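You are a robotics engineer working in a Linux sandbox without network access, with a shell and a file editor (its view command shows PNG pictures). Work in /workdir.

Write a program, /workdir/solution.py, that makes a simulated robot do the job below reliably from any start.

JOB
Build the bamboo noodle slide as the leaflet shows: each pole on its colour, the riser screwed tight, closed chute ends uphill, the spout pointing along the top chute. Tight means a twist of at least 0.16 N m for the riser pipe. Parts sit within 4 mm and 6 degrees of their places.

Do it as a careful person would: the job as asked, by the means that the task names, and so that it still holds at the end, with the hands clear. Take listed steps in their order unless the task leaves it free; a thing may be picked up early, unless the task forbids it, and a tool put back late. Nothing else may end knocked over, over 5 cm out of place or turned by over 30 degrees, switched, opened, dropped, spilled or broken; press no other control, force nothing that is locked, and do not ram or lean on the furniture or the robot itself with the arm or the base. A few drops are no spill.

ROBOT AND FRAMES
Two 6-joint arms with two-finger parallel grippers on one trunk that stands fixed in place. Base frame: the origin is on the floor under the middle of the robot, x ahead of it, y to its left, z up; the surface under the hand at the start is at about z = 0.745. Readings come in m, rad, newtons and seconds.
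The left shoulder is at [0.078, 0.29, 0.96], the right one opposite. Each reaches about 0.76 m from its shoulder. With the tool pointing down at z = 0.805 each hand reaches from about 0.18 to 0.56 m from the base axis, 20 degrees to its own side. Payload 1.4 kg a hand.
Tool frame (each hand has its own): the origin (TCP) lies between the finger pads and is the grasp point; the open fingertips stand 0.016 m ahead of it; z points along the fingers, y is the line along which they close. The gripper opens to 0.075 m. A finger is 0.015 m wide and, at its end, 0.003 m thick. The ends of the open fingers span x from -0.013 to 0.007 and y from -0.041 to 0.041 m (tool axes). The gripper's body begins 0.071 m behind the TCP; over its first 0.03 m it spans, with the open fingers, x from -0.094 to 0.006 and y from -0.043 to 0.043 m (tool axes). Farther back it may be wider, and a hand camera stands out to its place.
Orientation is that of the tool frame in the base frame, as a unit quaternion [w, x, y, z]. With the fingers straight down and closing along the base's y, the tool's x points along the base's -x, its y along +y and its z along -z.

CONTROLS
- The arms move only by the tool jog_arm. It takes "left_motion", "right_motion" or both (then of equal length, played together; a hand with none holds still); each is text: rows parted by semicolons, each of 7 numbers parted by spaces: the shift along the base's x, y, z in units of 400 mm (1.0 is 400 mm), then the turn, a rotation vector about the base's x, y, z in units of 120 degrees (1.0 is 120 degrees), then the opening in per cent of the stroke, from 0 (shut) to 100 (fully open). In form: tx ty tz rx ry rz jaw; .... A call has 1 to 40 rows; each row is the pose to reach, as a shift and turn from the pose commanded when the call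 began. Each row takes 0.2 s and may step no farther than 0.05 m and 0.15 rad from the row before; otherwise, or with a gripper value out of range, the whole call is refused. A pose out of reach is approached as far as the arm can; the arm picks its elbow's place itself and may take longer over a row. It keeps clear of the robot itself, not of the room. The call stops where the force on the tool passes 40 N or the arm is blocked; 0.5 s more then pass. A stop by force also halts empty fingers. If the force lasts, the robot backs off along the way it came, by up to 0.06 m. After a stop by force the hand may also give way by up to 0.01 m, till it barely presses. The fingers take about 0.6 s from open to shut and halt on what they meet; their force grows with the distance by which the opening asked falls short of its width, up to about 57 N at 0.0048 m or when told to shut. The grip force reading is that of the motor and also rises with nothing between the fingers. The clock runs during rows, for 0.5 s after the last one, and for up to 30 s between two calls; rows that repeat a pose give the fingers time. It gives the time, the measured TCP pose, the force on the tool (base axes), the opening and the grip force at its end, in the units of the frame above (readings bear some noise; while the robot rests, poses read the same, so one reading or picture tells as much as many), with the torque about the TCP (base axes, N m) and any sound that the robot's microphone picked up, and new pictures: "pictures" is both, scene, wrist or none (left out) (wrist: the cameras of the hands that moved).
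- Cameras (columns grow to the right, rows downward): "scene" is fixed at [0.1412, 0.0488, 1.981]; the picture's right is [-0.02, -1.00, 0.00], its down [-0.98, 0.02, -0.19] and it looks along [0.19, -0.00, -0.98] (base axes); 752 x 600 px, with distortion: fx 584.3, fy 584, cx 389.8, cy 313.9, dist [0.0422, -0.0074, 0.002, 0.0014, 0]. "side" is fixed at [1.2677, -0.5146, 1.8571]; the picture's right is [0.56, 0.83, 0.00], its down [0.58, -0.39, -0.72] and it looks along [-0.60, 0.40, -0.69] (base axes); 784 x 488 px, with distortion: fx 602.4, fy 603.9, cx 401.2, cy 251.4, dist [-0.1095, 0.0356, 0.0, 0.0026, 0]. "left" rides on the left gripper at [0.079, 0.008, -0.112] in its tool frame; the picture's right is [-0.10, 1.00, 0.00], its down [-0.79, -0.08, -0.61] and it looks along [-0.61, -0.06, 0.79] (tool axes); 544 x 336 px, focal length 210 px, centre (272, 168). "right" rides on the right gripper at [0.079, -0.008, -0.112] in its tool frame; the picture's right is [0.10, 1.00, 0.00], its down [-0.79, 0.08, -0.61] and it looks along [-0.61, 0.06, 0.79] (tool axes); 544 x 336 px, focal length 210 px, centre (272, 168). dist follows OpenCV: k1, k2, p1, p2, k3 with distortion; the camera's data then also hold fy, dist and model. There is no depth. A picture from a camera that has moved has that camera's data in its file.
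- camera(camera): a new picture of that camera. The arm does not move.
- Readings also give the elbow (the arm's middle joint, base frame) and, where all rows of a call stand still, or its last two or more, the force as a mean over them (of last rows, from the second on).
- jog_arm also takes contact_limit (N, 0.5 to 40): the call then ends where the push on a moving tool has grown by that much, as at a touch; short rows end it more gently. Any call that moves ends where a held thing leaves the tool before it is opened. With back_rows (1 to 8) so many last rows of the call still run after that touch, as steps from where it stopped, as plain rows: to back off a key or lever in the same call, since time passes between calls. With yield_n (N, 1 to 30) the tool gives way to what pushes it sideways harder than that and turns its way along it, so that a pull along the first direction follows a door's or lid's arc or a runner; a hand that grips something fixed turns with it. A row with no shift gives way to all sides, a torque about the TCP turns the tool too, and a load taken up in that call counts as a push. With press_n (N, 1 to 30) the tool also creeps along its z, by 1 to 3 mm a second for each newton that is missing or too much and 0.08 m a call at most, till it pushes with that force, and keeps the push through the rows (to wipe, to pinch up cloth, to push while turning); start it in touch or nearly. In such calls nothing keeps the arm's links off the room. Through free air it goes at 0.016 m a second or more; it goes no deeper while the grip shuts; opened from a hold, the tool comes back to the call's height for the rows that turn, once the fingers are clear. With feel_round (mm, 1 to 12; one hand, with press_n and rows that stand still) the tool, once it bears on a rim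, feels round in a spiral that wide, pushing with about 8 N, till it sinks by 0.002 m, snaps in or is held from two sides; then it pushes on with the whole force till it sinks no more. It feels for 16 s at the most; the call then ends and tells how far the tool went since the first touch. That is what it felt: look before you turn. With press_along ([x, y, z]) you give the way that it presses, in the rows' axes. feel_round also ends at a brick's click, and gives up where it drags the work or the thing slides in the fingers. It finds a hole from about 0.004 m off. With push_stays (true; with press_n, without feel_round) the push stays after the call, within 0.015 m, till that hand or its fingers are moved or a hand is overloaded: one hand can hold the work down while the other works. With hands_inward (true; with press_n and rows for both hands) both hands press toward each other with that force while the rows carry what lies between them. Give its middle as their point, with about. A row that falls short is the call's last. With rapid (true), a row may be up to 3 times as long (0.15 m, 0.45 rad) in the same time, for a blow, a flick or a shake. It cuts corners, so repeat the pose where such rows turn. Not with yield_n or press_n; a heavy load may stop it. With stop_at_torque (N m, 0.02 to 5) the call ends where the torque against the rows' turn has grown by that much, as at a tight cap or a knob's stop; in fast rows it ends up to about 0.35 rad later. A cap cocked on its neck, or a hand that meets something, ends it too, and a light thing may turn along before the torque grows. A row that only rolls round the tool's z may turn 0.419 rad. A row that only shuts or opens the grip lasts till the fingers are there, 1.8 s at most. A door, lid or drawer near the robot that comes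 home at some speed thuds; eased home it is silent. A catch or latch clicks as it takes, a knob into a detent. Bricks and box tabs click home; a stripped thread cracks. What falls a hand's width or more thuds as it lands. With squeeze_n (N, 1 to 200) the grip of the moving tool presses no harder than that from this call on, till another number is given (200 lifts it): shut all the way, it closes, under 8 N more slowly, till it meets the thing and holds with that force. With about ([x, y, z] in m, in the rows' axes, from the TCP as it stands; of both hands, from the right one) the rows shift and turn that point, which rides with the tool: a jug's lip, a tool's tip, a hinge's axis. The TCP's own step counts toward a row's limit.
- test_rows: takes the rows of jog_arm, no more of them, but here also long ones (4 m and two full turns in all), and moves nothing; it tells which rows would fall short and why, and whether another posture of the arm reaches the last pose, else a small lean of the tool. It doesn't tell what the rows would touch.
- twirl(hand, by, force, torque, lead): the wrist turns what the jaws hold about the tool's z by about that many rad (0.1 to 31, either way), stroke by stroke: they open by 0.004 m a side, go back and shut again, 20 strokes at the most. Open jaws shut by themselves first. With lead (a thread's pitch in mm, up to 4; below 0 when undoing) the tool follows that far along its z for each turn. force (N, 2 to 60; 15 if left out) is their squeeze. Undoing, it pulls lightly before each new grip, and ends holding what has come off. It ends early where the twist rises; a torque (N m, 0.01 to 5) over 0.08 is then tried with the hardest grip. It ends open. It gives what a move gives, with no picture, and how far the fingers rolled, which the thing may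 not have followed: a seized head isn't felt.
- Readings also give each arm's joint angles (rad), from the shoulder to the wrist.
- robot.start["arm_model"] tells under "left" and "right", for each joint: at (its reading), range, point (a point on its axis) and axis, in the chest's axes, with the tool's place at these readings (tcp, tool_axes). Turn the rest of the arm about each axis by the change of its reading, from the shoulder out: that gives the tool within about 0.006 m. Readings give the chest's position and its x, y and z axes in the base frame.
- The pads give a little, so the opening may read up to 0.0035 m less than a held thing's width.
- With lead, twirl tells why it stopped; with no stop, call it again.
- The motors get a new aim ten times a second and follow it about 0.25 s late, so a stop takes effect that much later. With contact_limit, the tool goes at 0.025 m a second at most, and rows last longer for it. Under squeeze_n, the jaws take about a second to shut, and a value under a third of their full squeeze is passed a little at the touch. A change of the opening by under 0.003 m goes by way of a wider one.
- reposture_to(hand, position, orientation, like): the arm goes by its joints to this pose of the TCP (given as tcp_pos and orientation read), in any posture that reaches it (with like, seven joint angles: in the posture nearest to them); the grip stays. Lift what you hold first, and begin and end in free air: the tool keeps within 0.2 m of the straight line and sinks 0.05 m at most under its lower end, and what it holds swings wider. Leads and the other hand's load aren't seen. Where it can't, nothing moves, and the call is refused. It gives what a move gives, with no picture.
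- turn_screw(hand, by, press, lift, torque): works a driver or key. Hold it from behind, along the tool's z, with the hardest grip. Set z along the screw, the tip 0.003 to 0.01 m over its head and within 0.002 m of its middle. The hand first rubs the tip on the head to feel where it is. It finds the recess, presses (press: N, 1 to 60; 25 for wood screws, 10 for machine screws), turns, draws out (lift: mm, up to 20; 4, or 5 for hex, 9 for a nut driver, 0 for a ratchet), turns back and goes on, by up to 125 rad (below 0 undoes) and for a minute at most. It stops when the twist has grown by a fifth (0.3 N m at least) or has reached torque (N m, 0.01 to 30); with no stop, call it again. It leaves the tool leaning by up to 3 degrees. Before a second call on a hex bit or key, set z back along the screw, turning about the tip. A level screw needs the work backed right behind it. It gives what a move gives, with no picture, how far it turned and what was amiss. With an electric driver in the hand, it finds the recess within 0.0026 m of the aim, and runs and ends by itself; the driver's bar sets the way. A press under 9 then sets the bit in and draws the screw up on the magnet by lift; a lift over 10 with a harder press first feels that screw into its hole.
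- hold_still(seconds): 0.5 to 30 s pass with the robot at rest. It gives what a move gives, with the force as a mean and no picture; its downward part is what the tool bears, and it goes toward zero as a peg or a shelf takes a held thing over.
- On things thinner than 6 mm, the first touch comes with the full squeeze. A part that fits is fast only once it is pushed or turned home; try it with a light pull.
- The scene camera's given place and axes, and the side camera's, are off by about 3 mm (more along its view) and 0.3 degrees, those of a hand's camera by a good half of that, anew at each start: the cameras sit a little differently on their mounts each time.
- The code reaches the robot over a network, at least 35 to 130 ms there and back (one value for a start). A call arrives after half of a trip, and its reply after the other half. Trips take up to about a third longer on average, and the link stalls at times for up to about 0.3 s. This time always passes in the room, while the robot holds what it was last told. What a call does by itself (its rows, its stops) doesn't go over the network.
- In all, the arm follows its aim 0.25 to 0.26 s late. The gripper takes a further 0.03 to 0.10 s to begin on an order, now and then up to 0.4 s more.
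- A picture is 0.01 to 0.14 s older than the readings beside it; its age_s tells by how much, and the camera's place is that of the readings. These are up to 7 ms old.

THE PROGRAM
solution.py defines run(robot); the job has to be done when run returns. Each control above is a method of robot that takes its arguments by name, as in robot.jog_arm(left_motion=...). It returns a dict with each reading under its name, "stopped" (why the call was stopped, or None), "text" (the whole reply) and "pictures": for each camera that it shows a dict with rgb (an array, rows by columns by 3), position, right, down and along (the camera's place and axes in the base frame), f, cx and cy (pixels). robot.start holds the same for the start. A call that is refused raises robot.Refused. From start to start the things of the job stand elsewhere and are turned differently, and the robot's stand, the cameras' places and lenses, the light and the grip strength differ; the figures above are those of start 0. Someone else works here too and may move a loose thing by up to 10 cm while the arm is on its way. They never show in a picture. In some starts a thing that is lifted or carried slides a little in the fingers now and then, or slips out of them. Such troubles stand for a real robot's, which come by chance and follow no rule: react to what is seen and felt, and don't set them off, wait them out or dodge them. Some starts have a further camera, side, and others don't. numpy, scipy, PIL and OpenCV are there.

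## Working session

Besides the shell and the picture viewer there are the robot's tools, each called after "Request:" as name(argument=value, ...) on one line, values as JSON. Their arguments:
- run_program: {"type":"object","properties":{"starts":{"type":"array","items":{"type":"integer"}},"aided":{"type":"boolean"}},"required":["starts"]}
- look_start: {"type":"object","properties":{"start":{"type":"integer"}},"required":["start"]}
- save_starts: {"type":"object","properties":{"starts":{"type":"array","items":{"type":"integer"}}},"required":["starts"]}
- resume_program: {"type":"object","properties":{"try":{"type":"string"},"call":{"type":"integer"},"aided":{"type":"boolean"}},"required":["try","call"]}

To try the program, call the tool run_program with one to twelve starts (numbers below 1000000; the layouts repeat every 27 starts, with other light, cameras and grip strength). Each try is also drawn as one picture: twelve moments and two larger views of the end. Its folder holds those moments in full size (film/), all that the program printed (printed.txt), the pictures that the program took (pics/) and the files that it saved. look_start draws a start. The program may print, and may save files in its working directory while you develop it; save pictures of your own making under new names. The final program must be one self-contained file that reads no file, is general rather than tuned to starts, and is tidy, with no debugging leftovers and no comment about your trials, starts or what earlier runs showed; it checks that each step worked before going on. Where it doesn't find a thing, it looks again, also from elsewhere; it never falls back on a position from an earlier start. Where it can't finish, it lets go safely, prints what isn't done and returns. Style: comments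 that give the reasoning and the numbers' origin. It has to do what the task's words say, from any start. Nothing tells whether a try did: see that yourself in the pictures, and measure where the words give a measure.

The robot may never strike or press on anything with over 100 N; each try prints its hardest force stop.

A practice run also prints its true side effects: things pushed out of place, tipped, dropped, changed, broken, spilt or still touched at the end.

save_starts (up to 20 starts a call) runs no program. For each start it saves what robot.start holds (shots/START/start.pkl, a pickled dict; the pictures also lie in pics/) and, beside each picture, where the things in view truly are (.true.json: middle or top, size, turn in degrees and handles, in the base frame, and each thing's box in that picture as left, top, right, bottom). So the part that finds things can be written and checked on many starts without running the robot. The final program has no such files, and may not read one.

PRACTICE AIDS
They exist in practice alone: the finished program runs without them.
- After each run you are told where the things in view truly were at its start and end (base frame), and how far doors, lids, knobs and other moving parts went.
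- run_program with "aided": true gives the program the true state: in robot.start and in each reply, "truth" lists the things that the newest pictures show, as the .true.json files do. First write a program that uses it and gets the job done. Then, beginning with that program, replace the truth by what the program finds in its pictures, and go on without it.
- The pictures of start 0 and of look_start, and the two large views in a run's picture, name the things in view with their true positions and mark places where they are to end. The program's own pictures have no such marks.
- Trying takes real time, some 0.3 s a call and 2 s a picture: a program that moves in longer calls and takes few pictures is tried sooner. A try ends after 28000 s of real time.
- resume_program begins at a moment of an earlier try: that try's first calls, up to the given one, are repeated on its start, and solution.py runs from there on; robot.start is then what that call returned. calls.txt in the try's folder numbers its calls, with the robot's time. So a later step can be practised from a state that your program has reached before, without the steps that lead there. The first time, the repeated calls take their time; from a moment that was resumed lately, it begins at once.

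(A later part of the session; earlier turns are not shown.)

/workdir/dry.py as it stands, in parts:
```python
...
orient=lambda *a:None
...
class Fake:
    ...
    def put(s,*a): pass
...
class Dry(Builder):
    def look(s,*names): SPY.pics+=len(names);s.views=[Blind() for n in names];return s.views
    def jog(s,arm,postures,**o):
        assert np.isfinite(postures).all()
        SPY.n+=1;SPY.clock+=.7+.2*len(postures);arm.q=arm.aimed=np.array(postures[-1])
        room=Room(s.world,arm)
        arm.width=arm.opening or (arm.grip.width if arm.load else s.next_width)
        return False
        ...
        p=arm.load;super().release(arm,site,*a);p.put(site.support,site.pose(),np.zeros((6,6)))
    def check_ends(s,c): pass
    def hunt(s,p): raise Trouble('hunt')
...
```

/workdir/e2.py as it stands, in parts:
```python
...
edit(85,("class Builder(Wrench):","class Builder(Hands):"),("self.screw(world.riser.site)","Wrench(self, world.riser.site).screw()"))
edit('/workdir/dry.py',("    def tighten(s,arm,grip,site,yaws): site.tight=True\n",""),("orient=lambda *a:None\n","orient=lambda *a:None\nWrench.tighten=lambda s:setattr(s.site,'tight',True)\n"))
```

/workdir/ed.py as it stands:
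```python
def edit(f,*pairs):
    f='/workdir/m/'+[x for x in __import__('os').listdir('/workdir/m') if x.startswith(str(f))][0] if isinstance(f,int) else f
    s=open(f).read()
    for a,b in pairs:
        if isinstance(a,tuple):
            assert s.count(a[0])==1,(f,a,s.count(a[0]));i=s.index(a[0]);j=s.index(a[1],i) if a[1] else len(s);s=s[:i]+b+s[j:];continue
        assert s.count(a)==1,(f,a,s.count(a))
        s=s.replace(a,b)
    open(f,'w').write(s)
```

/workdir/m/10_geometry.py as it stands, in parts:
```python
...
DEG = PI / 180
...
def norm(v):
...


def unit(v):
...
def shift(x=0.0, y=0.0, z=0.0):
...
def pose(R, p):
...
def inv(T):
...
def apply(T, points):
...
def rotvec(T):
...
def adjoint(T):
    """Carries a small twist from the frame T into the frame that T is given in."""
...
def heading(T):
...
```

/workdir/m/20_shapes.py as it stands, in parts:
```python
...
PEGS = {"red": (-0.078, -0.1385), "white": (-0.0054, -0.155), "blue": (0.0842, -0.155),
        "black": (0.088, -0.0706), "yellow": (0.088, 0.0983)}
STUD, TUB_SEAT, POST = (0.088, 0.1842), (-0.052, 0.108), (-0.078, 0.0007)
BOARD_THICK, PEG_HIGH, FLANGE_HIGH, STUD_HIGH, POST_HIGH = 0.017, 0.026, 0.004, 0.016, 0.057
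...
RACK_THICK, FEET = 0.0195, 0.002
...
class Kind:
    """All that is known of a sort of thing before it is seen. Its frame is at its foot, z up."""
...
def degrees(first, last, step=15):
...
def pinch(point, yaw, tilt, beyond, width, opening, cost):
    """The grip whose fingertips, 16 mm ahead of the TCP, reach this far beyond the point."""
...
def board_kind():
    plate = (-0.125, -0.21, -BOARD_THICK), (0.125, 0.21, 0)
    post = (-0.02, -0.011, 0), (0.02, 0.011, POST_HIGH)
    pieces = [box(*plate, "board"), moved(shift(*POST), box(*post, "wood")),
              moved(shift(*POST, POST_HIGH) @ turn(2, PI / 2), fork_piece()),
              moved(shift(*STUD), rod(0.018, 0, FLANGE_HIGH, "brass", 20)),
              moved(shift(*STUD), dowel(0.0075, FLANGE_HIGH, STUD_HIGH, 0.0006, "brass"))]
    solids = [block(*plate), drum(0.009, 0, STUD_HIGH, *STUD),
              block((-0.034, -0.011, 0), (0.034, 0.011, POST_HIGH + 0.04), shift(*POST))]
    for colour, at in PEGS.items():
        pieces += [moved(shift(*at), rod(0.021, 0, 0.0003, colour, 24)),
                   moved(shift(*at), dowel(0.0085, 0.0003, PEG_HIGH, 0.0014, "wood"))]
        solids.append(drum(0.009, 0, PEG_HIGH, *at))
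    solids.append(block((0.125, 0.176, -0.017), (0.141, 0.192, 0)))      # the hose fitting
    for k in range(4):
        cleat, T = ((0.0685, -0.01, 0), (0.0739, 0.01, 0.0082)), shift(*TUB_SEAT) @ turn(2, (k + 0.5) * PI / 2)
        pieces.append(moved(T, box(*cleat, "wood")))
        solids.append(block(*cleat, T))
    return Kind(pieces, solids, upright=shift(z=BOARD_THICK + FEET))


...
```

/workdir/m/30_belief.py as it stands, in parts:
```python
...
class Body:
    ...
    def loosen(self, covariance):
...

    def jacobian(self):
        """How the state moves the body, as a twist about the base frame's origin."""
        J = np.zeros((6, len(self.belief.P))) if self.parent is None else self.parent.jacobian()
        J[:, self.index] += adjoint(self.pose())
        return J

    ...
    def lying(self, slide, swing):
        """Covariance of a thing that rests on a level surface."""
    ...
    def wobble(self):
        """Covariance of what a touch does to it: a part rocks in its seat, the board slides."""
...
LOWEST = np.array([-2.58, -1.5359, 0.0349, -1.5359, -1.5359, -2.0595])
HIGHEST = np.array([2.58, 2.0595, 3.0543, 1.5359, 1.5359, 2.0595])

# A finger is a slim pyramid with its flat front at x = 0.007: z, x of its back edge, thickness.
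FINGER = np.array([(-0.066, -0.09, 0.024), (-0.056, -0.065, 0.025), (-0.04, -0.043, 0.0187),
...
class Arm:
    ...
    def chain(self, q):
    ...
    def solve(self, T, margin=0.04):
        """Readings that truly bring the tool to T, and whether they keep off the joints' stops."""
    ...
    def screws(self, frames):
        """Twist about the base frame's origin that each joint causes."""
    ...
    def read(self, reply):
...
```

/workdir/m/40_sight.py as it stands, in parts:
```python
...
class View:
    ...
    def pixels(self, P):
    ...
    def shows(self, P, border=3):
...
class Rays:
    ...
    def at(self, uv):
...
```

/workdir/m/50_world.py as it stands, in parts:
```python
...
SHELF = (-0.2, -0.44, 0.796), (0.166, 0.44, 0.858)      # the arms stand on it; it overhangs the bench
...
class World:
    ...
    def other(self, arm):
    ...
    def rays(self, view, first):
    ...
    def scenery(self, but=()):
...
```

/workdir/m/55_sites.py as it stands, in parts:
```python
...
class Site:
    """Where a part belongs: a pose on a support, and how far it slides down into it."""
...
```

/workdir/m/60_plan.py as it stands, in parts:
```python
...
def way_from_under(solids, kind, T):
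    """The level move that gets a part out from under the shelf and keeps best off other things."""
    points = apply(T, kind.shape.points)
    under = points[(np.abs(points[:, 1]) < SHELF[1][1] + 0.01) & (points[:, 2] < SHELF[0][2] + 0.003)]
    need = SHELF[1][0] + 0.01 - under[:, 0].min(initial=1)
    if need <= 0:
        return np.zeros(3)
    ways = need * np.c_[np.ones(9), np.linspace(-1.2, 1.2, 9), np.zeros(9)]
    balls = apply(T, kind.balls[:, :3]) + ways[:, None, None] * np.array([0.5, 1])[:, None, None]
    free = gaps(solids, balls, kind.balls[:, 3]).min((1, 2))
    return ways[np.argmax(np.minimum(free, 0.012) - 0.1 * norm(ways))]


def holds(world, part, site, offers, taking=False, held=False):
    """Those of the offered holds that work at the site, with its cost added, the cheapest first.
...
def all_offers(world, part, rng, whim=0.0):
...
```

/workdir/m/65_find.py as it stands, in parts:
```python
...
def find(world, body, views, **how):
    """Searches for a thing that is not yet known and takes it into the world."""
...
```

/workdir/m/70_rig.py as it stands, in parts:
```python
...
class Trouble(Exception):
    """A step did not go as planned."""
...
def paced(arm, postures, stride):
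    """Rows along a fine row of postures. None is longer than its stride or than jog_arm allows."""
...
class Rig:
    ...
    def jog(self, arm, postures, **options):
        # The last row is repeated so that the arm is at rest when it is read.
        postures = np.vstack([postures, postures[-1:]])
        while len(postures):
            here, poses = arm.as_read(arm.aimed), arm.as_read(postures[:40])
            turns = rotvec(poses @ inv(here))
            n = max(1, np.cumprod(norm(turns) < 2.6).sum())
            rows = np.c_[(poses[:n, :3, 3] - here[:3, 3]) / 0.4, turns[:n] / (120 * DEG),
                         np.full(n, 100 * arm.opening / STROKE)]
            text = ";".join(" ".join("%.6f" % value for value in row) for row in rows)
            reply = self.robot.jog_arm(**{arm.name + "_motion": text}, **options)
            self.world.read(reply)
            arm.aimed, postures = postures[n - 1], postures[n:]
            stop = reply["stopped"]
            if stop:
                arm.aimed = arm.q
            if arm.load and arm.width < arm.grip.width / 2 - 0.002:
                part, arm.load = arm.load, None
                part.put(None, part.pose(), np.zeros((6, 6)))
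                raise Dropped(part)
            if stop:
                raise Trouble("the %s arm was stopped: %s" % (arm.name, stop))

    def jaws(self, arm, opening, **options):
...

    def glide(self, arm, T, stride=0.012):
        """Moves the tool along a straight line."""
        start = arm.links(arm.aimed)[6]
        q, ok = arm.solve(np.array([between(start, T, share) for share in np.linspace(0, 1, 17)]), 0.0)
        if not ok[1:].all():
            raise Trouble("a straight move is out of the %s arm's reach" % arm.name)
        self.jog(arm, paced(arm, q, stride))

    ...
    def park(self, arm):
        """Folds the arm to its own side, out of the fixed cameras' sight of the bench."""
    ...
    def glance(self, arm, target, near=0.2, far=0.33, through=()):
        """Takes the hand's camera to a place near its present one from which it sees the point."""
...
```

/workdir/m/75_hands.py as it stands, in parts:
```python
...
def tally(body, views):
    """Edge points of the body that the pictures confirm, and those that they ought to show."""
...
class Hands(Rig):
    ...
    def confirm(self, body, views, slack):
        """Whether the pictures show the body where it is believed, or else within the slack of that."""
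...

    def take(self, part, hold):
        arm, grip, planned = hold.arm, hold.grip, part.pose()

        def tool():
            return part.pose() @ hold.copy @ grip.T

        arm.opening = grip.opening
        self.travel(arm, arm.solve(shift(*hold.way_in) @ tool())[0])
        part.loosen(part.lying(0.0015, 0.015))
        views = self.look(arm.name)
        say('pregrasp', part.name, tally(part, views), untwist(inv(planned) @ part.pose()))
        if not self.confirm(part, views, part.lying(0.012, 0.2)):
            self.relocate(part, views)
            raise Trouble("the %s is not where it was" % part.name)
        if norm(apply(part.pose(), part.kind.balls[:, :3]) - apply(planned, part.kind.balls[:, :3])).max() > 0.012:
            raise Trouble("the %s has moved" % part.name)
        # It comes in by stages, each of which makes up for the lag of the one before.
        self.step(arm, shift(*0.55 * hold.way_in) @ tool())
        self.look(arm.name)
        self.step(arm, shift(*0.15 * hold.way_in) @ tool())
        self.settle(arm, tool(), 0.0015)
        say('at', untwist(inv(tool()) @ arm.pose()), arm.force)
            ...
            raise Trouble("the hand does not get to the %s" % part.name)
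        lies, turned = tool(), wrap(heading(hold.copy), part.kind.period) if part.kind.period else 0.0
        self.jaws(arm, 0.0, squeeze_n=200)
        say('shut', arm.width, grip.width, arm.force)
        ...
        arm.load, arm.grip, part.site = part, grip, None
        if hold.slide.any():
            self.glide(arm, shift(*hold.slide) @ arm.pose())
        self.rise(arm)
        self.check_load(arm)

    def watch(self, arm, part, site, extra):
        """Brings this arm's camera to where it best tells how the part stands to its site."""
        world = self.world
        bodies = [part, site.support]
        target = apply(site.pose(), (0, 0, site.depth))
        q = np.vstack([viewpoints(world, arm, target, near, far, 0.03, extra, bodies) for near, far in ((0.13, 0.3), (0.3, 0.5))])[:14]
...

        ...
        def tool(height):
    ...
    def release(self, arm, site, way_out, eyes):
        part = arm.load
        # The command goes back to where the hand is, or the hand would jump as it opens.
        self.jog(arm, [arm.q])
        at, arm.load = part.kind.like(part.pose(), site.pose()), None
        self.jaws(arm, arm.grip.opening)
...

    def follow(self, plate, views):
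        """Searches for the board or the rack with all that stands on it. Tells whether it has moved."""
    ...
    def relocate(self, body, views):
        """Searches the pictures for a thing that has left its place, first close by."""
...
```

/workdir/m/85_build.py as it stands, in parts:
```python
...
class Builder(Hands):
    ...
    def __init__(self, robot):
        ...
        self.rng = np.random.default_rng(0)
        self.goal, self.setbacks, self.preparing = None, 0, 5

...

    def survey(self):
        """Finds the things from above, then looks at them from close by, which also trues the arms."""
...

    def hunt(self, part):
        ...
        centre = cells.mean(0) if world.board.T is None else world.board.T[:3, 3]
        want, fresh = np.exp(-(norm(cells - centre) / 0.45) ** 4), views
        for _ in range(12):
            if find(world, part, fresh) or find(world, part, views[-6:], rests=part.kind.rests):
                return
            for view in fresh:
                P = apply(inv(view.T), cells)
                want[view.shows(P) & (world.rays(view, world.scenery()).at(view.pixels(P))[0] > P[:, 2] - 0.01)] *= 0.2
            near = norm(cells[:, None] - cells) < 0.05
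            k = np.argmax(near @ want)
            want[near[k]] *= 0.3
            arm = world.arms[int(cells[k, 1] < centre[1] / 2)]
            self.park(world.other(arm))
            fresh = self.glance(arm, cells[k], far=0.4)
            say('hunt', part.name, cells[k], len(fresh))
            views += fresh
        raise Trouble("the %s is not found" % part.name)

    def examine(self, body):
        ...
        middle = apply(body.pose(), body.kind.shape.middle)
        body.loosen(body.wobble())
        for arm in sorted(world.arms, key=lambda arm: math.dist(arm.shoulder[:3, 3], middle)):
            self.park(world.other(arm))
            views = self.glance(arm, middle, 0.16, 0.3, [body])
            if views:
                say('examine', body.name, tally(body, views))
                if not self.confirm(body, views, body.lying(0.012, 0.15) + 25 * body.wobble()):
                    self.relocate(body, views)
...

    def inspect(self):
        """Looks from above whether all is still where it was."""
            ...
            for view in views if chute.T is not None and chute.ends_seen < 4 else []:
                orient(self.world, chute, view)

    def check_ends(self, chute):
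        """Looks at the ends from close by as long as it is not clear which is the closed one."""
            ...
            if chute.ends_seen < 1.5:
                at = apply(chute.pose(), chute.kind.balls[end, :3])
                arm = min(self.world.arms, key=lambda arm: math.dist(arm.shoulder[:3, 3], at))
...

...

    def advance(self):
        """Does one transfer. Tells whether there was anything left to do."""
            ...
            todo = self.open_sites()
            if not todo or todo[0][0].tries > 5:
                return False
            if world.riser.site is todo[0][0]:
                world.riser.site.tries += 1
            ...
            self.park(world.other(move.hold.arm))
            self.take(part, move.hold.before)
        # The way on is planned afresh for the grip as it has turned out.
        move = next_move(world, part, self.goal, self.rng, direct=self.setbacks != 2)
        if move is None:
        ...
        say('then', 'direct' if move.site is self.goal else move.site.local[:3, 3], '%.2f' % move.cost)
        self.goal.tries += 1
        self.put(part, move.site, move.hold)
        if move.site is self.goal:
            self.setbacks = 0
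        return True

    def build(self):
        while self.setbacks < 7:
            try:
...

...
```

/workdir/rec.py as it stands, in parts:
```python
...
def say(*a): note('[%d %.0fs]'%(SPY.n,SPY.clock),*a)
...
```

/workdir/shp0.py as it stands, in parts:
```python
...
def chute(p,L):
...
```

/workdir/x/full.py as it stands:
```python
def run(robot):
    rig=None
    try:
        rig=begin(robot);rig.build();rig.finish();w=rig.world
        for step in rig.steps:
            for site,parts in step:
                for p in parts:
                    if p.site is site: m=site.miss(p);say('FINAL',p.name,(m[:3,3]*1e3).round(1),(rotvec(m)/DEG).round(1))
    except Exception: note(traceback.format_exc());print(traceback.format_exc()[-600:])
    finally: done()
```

```bash
cd /workdir; cat > e5.py <<'E'
exec(open('ed.py').read())
edit(20,("""    return Kind(pieces, solids, upright=shift(z=BOARD_THICK + FEET))""",
"""    # It is slid by its post. A hand that points along the push bends least.
    grips = [pinch((*POST, z), 0, t, 0.01, 0.022, 0.045, 10 * z - 0.5 * t) for z in (0.035, 0.05, 0.065) for t in degrees(-15, 45)]
    return Kind(pieces, solids, grips=grips, upright=shift(z=BOARD_THICK + FEET))"""))
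edit(30,("""    def jacobian(self):
        S = self.screws""","""    def give(self, q, force):
        \"\"\"How far the command has to lead the joints for the tool to push with this force.\"\"\"
        frames = self.chain(q)
        return force @ (adjoint(shift(*-frames[6][:3, 3])) @ self.screws(frames))[:3] / STIFFNESS

    def jacobian(self):
        S = self.screws"""),
("HIGHEST = np.array([2.58, 2.0595, 3.0543, 1.5359, 1.5359, 2.0595])\n","HIGHEST = np.array([2.58, 2.0595, 3.0543, 1.5359, 1.5359, 2.0595])\nSTIFFNESS = np.array([80, 80, 80, 10, 10, 10])          # N m per rad: the torque read over the lag\n"))
edit(75,("""    def take(self, part, hold):
        arm, grip, planned""","""    def reach_for(self, part, hold):
        \"\"\"Brings the open fingers round the part. Gives the pose that the tool should have there.\"\"\"
        arm, grip, planned"""),
("norm(apply(part.pose(), part.kind.balls[:, :3]) - apply(planned, part.kind.balls[:, :3])).max()","norm(apply(part.pose(), part.kind.shape.points) - apply(planned, part.kind.shape.points)).max()"),
(("        lies, turned = tool()","        self.jaws(arm, 0.0, squeeze_n=200)"),'''        return tool()

    def shove(self, body, hold, way):
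        """Slides a thing along the bench and lets go of it there."""
        arm, grip = hold.arm, hold.grip
        self.reach_for(body, hold)
        # The tub has 3 mm of headroom under the shelf. Held fast, it would tilt with the hand and wedge.
        self.jaws(arm, grip.width + 0.005 if body is self.world.tub else 0.0, squeeze_n=200)
        start, push, gone = arm.pose(), 0.0, 0.0
        try:
            # The push grows only as long as the thing does not follow.
            while gone < norm(way) - 0.003 and push < 22:
                q = arm.solve(shift(*unit(way) * min(gone + 0.008, norm(way))) @ start)[0]
                self.ease(arm, q + arm.give(q, push * unit(way)))
                before, gone = gone, (arm.pose() - start)[:3, 3] @ unit(way)
                say(' shove', push, gone, (arm.pose() - start)[:3, 3] * 1e3, rotvec(arm.pose() @ inv(start)) / DEG, arm.force)
                push += 1.5 * (gone < before + 0.002)
        finally:
            self.ease(arm, arm.q)
            self.jaws(arm, grip.opening)
            body.put(None, shift(*(arm.pose() - start)[:2, 3]) @ body.pose(), body.lying(0.003, 0.02))
            self.glide(arm, shift(*hold.way_in) @ arm.pose())
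        views = self.look(arm.name, *self.fixed)
        say('SHOVED', body.name, tally(body, views), body.T[:3, 3], heading(body.T))
        if not self.confirm(body, views, body.lying(0.01, 0.06)):
            self.relocate(body, views)

    def take(self, part, hold):
        arm, grip, lies = hold.arm, hold.grip, self.reach_for(part, hold)
'''),
("""        if hold.slide.any():
            self.glide(arm, shift(*hold.slide) @ arm.pose())
""",""),
("        self.jog(arm, [arm.q])\n","        self.ease(arm, arm.q)\n"))
edit(70,("""    def glide(self, arm, T""","""    def ease(self, arm, q):
        self.jog(arm, paced(arm, np.linspace(arm.aimed, q, 9), 0.008))

    def glide(self, arm, T"""),
("""            if arm.load and arm.width < arm.grip.width / 2 - 0.002:
                part, arm.load = arm.load, None
                part.put(None, part.pose(), np.zeros((6, 6)))
""","""            if arm.load and (arm.width < arm.grip.width / 2 - 0.002 or "left the tool" in (stop or "")):
                part, arm.load = arm.load, None
                part.put(None, part.pose(), np.zeros((6, 6)))
                self.jaws(arm, arm.grip.opening)
"""))
edit(60,("need = SHELF[1][0] + 0.01 - under[:, 0].min(initial=1)\n    if need <= 0:","need = SHELF[1][0] + 0.016 - under[:, 0].min(initial=1)\n    if need < 0.01:"))
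edit(85,("self.goal, self.setbacks, self.preparing = None, 0, 5","self.goal, self.setbacks, self.fumbles = None, 0, 0\n        self.shoves, self.preparing = 3, 5     # moves still allowed for the board and for staging the spout"),
(("        want, fresh = np.exp","        raise Trouble(\"the %s is not found"),'''        want, fresh = np.exp(-(norm(cells - centre) / 0.45) ** 4), views
        if world.leaflet.T is not None:
            behind = apply(inv(world.leaflet.T), cells)
            want[(behind[:, 0] > 0) & (np.abs(behind[:, 1]) < 0.23)] = 0
        near = norm(cells[:, None] - cells) < 0.05
        for _ in range(14):
            if fresh and (find(world, part, fresh) or find(world, part, views[-6:], rests=part.kind.rests)):
                return
            for view in fresh:
                P = apply(inv(view.T), cells)
                want[view.shows(P) & (world.rays(view, world.scenery()).at(view.pixels(P))[0] > P[:, 2] - 0.01)] *= 0.2
            k = np.argmax(near @ want)
            want[near[k]] *= 0.3
            fresh = self.peer(cells[k], far=0.4)
            say('hunt', part.name, cells[k], len(fresh))
            views += fresh
'''),
(("        world = self.world\n        middle = apply(body.pose(), body.kind.shape.middle)\n        body.loosen","    def inspect"),'''        body.loosen(body.wobble())
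        views = self.peer(apply(body.pose(), body.kind.shape.middle), near=0.16, through=[body])
        say('examine', body.name, tally(body, views))
        if views and not self.confirm(body, views, body.lying(0.012, 0.15) + 25 * body.wobble()):
            self.relocate(body, views)

'''),
(("                at = apply(chute.pose()","                    orient(self.world, chute, view)\n\n    def open"),'''                for view in self.peer(apply(chute.pose(), chute.kind.balls[end, :3]), through=[chute]):
'''),
("""    def survey(self):""","""    def peer(self, target, **how):
        \"\"\"A close picture of the point by the nearer hand, or else by the other.\"\"\"
        for arm in sorted(self.world.arms, key=lambda arm: math.dist(arm.shoulder[:3, 3], target)):
            self.park(self.world.other(arm))
            views = self.glance(arm, target, **how)
            if views:
                break
        return views

    def survey(self):"""),
("""    def advance(self):""","""    def make_room(self):
        \"\"\"Slides the board away from the robot if the strainer or the red pole's fork would meet the
        shelf. That takes 3 cm at most. Tells whether it did.\"\"\"
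        world, board = self.world, self.world.board
        x = apply(board.pose(), [(*TUB_SEAT, 0), (*PEGS["red"], 0)])[:, 0]
        room = min(x - [0.068, 0.036]) - SHELF[1][0]
        if room > 0.005 or self.shoves == 0:
            return False
        self.shoves -= 1
        for hold in holds(world, board, Site(None, board.pose(), 0.0), all_offers(world, board, self.rng, 0.4 * self.setbacks))[:1]:
            say('PLAN board', room, hold.arm.name, hold.cost, hold.grip.T[:3, 3], hold.grip.T[:3, 2])
            self.park(world.other(hold.arm))
            self.shove(board, hold, np.array([0.016 - room, 0, 0]))
        return True

    def advance(self):"""),
("""            if not todo or todo[0][0].tries > 5:
                return False
""","""            if not todo or todo[0][0].tries > 14:
                return False
            if self.make_room():
                return True
"""),
("""            self.take(part, move.hold.before)
""","""            self.goal.tries += 1
            if move.hold.before.slide.any():
                self.shove(part, move.hold.before, move.hold.before.slide)
                return True
            self.take(part, move.hold.before)
            self.fumbles = 0
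"""),
("direct=self.setbacks != 2)","direct=self.fumbles < 2)"),
("""        self.goal.tries += 1
        self.put(""","""        self.fumbles += 1
        self.put("""),
("while self.setbacks < 7:","while self.setbacks < 10:"))
edit('/workdir/dry.py',("    def check_ends","    def confirm(s,*a): return True\n    def check_ends"),("arm.grip.width if arm.load else s.next_width","arm.grip.width if arm.load else getattr(s,'next_width',.022)"))
E
python3 e5.py; export OMP_NUM_THREADS=1; python3 dry.py 1 & python3 dry.py 13; wait; grep -h "board\|SHOVED\|PLAN tub\|PLAN short" v/dry1.txt v/dry13.txt | cut -c1-160
```

```text
13 49s cpu, 426 calls 1106 s sim 327 pics, 21 transfers left: [] []
1 66s cpu, 466 calls 1169 s sim 348 pics, 23 transfers left: [] ['[287 745s] TROUBLE the right arm finds no free way', '[287 745s] TROUBLE the right arm finds no free way']
[0 0s] PLAN board -0.0091 right 0.4364 [-0.08    0.0007  0.041 ] [ 0.  0. -1.]
[1 8s] pregrasp board [0 0] [0. 0. 0. 0. 0. 0.]
[11 20s] SHOVED board [0 0] [0.299  0.0881 0.764 ] -0.0174
[22 49s] SHOVED spout [0 0] [ 0.1979 -0.3441  0.745 ] 0.1919
[266 705s] PLAN tub right direct 0.58 [-0.004  -0.063   0.0432] [ 0.2588  0.     -0.9659] 0.006
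[280 727s] SHOVED tub [0 0] [ 0.2483 -0.216   0.745 ] 0.0
[281 733s] PLAN tub right direct 0.58 [-0.004  -0.063   0.0432] [ 0.2588  0.     -0.9659] 0.006
[294 760s] PLAN tub right direct 0.84 [-0.004  -0.063   0.0432] [ 0.2588  0.     -0.9659] 0.006
[353 923s] PLAN short chute left [0.5128 0.3776 0.745 ] 1.78 [ 0.0006 -0.      0.0243] [ 0.2588 -0.     -0.9659] 0.052
[365 941s] SHOVED short chute [0 0] [0.2789 0.366  0.745 ] 3.0543
[366 946s] PLAN short chute left [0.4718 0.4019 0.745 ] 1.77 [ 0.002 -0.     0.024] [-0.  0. -1.] 0.052
[379 971s] PLAN short chute left direct 0.38 [-0.0108 -0.      0.0223] [-0.5    0.    -0.866] 0.052
[0 0s] PLAN board 0.0032 right 0.3678 [-0.08    0.0007  0.041 ] [ 0.  0. -1.]
[1 10s] pregrasp board [0 0] [0. 0. 0. 0. 0. 0.]
[10 21s] SHOVED board [0 0] [0.3008 0.1093 0.764 ] -0.0349
[267 708s] PLAN tub left direct 0.51 [-0.002  0.063  0.044] [ 0.  0. -1.] 0.006
[279 731s] SHOVED tub [0 0] [ 0.246 -0.223  0.745] 0.0
[280 741s] PLAN tub left direct 0.48 [-0.002  0.063  0.044] [ 0.  0. -1.] 0.006
[339 912s] PLAN short chute left [0.3629 0.4078 0.745 ] 1.89 [ 0.0006 -0.      0.0243] [ 0.2588 -0.     -0.9659] 0.052
[351 931s] SHOVED short chute [0 0] [0.277 0.371 0.745] -3.1066
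[352 935s] PLAN short chute left [0.4871 0.1772 0.745 ] 2.21 [ 0.002 -0.     0.024] [-0.  0. -1.] 0.052
[365 963s] PLAN short chute left direct 0.38 [-0.0118 -0.      0.0233] [-0.2588  0.     -0.9659] 0.052
```

```bash
cd /workdir && ls && wc -l m/* x/full.py && ls runs | tail -5
```

```text
aid.py
build.py
bundle.py
cal.pkl
calls.py
chk.py
crop.py
dev.py
dims.py
dry.py
e1.py
e2.py
e3.py
e4.py
e5.py
ed.py
fake.py
feas.py
hpar.pkl
k0.py
lit.py
m
m_bak1
m_bak2
mkw.py
mont.py
ov.py
pics
pre.py
qpar.pkl
rec.py
runs
shots
shp0.py
solution.py
src
start0
stats.py
stiff.py
t.py
t2.py
t21.py
t_flip.py
t_fork.py
t_stiff.py
util.py
v
why.py
worlds.pkl
x
zoom.py
   149 m/10_geometry.py
   316 m/20_shapes.py
   255 m/30_belief.py
   209 m/40_sight.py
   137 m/50_world.py
    64 m/55_sites.py
   309 m/60_plan.py
   214 m/65_find.py
   137 m/70_rig.py
   221 m/75_hands.py
   109 m/80_screw.py
   245 m/85_build.py
    10 x/full.py
  2375 total
017_start1
017_start13
017_start21
017_start25
017_start5
```

```bash
cd /workdir && cat m/85_build.py
```

```text
# ---------------------------------------------------------------------------------------- building

def fits(site, part):
    """The task allows 4 mm and 6 degrees; a quarter of that is kept for errors of sight."""
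    miss = site.miss(part)
    off = apply(miss, part.kind.shape.middle) - part.kind.shape.middle
    return site.tight if site.threaded else norm(off) < 0.003 and norm(rotvec(miss)) < 4.5 * DEG


class Builder(Hands):
    """Works through the leaflet, and after each step looks what is left to do."""

    def __init__(self, robot):
        super().__init__(robot)
        self.steps = self.world.steps = leaflet_steps(self.world)
        self.rng = np.random.default_rng(0)
        self.goal, self.setbacks, self.fumbles = None, 0, 0
        self.shoves, self.preparing = 3, 5     # moves still allowed for the board and for staging the spout

    def overview(self):
        for arm in self.world.arms:
            self.park(arm)
        return self.look(*self.fixed)

    def peer(self, target, **how):
        """A close picture of the point by the nearer hand, or else by the other."""
        for arm in sorted(self.world.arms, key=lambda arm: math.dist(arm.shoulder[:3, 3], target)):
            self.park(self.world.other(arm))
            views = self.glance(arm, target, **how)
            if views:
                break
        return views

    def survey(self):
        """Finds the things from above, then looks at them from close by, which also trues the arms."""
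        world = self.world
        left, right = world.arms
        for arm in world.arms:
            self.park(arm)
        if not find(world, world.board, [self.shoot(name) for name in self.fixed], area=((0.2, -0.25), (0.55, 0.4))):
            self.hunt(world.board)
        find_all(world, self.look(*self.fixed))
        if world.rack.T is None:
            self.hunt(world.rack)
        views = self.look(*self.fixed)
        board, rack = world.board.pose(), world.rack.pose()
        for arm, targets in ((left, apply(board, [(0, 0.1, 0.02), (0.05, 0.4, 0.02), (0.22, 0.25, 0.02), (0.2, 0, 0.02)])),
                             (right, [apply(board, (0, -0.1, 0.02)),
                                      *apply(rack, [(-0.2, 0, 0.04), (0, -0.14, 0.03), (0.11, 0, 0.03), (0.05, 0.14, 0.03)])])):
            for target in targets:
                views += self.glance(arm, target, far=0.4)
            self.park(arm)
        find_all(world, views)
        world.surveying = False
        say('missing', [b.name for b in world.things if b.T is None])

    def hunt(self, part):
        """Searches for a missing part: from above, then by hand, first where nothing could be seen."""
        world, views = self.world, self.overview()
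        cells = np.c_[tuple(grid(*(np.arange(a + 0.03, b, 0.03) for a, b in zip(*BENCH_AREA))))]
        cells = np.c_[cells, level_under(world, cells) + 0.015]
        centre = cells.mean(0) if world.board.T is None else world.board.T[:3, 3]
        want, fresh = np.exp(-(norm(cells - centre) / 0.45) ** 4), views
        if world.leaflet.T is not None:
            behind = apply(inv(world.leaflet.T), cells)
            want[(behind[:, 0] > 0) & (np.abs(behind[:, 1]) < 0.23)] = 0
        near = norm(cells[:, None] - cells) < 0.05
        for _ in range(14):
            if fresh and (find(world, part, fresh) or find(world, part, views[-6:], rests=part.kind.rests)):
                return
            for view in fresh:
                P = apply(inv(view.T), cells)
                want[view.shows(P) & (world.rays(view, world.scenery()).at(view.pixels(P))[0] > P[:, 2] - 0.01)] *= 0.2
            k = np.argmax(near @ want)
            want[near[k]] *= 0.3
            fresh = self.peer(cells[k], far=0.4)
            say('hunt', part.name, cells[k], len(fresh))
            views += fresh
        raise Trouble("the %s is not found" % part.name)

    def examine(self, body):
        """Looks at a thing from close by, and searches for it if it is not there."""
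        body.loosen(body.wobble())
        views = self.peer(apply(body.pose(), body.kind.shape.middle), near=0.16, through=[body])
        say('examine', body.name, tally(body, views))
        if views and not self.confirm(body, views, body.lying(0.012, 0.15) + 25 * body.wobble()):
            self.relocate(body, views)

    def inspect(self):
        """Looks from above whether all is still where it was."""
        views = self.overview()
        low = []
        for body in self.world.known():
            hits, count = tally(body, views)
            if body in (self.world.board, self.world.rack) and hits < 0.4 * count and self.follow(body, views):
                return self.inspect()
            if hits < 0.5 * count:
                low.append('%s %d/%d' % (body.name, hits, count))
            if count > 20 and hits < 0.25 * count and body is not self.world.leaflet:
                self.examine(body)
        say('inspect', low)
        for chute in self.world.chutes.values():
            for view in views if chute.T is not None and chute.ends_seen < 4 else []:
                orient(self.world, chute, view)

    def check_ends(self, chute):
        """Looks at the ends from close by as long as it is not clear which is the closed one."""
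        for end in (0, -1, 0, -1):
            if chute.ends_seen < 1.5:
                for view in self.peer(apply(chute.pose(), chute.kind.balls[end, :3]), through=[chute]):
                    orient(self.world, chute, view)

    def open_sites(self):
        """What is left of the first step that is not done."""
        for step in self.steps:
            todo = [(site, parts) for site, parts in step if not any(p.site is site and fits(site, p) for p in parts)]
            if todo:
                return todo
        return []

    def choose(self, todo):
        """The next transfer, and the site that it serves."""
        world, whim = self.world, 0.4 * min(self.setbacks, 4)
        for site, parts in todo:
            free = [p for p in parts if p.site is site] or [p for p in parts if p.site is None]
            if all(p.T is None for p in free):
                self.hunt(free[0])
            free = [p for p in free if p.T is not None]
            if free[0] in world.chutes.values():
                self.check_ends(free[0])
            for regrip in (False, True):
                moves = [m for p in free for m in [next_move(world, p, site, self.rng, whim, regrip=regrip)] if m]
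                best = min(moves, key=lambda move: move.cost, default=None)
                if best and (best.cost < REGRIP or regrip):
                    return best, site
        raise Trouble("no hand can bring the %s to its place" % todo[0][1][0].name)

    def prepare(self):
        """A move of the spout to where it can be taken from at the end, and that place; or None.

        The finished slide stands between the arms, so a part has to change sides before it is built."""
        world, (site, (spout,)) = self.world, self.steps[-1][0]
        if spout.T is None or self.preparing == 0:
            return None
        self.preparing -= 1
        offers, upright = all_offers(world, spout, self.rng), spout.kind.rests[:1]
        busy = [s._replace(pad=0.02) for b in world.known([spout]) for s in placed(b.kind.solids, b.pose())]
        spots = list(islice(stations(world, spout, upright, self.rng, busy), 300))
        with as_built(self.steps[:-1]):
            final = holds(world, spout, site, offers)
            # By then there will be more room in which to change the grip once more.
            later = [up for spot in islice(stations(world, spout, upright, self.rng), 300) for up in holds(world, spout, spot, final)]
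            for up in sorted(later, key=lambda up: up.cost)[:1]:
                final += [offer._replace(cost=offer.cost + REGRIP + up.cost) for offer in offers if offer.arm is up.arm]
            ups = [(up.cost, spot) for spot in spots for up in holds(world, spout, spot, final)[:1]]
            for here in holds(world, spout, Site(None, spout.pose(), 0.0), final)[:1]:
                ups = [(cost, spot) for cost, spot in ups if cost + REGRIP < here.cost]
        ups.sort(key=lambda up: up[0])
        ways = [(2 * cost + move.cost, move, spot) for k, (cost, spot) in enumerate(ups[:40])
                for move in [next_move(world, spout, spot, self.rng, regrip=k < 2)] if move]
        if not ways:
            self.preparing = 0
            return None
        return min(ways, key=lambda way: way[0])[1:]

    def make_room(self):
        """Slides the board away from the robot if the strainer or the red pole's fork would meet the
        shelf. That takes 3 cm at most. Tells whether it did."""
        world, board = self.world, self.world.board
        x = apply(board.pose(), [(*TUB_SEAT, 0), (*PEGS["red"], 0)])[:, 0]
        room = min(x - [0.068, 0.036]) - SHELF[1][0]
        if room > 0.005 or self.shoves == 0:
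            return False
        self.shoves -= 1
        for hold in holds(world, board, Site(None, board.pose(), 0.0), all_offers(world, board, self.rng, 0.4 * self.setbacks))[:1]:
            say('PLAN board', room, hold.arm.name, hold.cost, hold.grip.T[:3, 3], hold.grip.T[:3, 2])
            self.park(world.other(hold.arm))
            self.shove(board, hold, np.array([0.016 - room, 0, 0]))
        return True

    def advance(self):
        """Does one transfer. Tells whether there was anything left to do."""
        world = self.world
        part = next((arm.load for arm in world.arms if arm.load), None)
        if part is None:
            self.inspect()
            mark(world, 'cycle')
            todo = self.open_sites()
            if not todo or todo[0][0].tries > 14:
                return False
            if self.make_room():
                return True
            if world.riser.site is todo[0][0]:
                world.riser.site.tries += 1
                Wrench(self, world.riser.site).screw()
                self.setbacks = 0
                return True
            move, self.goal = self.prepare() or self.choose(todo)
            part, h = move.part, move.hold.before
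            say('PLAN', part.name, h.arm.name, 'direct' if move.site is self.goal else move.site.local[:3, 3], '%.2f' % move.cost, h.grip.T[:3, 3], h.grip.T[:3, 2], h.grip.width)
            self.park(world.other(move.hold.arm))
            self.goal.tries += 1
            if move.hold.before.slide.any():
                self.shove(part, move.hold.before, move.hold.before.slide)
                return True
            self.take(part, move.hold.before)
            self.fumbles = 0
        # The way on is planned afresh for the grip as it has turned out.
        move = next_move(world, part, self.goal, self.rng, direct=self.fumbles < 2)
        if move is None:
            raise Trouble("there is no place for the %s" % part.name)
        say('then', 'direct' if move.site is self.goal else move.site.local[:3, 3], '%.2f' % move.cost)
        self.fumbles += 1
        self.put(part, move.site, move.hold)
        if move.site is self.goal:
            self.setbacks = 0
        return True

    def build(self):
        while self.setbacks < 10:
            try:
                if not self.advance():
                    return
            except (Trouble, self.robot.Refused) as trouble:
                say('TROUBLE', trouble)
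                print(trouble)
                self.setbacks += 1
                if isinstance(trouble, Dropped):
                    self.relocate(trouble.part, [])

    def finish(self):
        """Sets down what is still held, takes the hands away and tells what is not done."""
        world = self.world
        for arm in world.arms:
            try:
                if arm.load:
                    move = next_move(world, arm.load, self.goal, self.rng, direct=False)
                    if move:
                        self.put(move.part, move.site, move.hold)
                self.park(arm)
            except (Trouble, self.robot.Refused) as trouble:
                print(trouble)
        left = [parts[0].name for step in self.steps for site, parts in step
                if not any(p.site is site and fits(site, p) for p in parts)]
        print("not in place: " + ", ".join(left) if left else "the slide is built")
```

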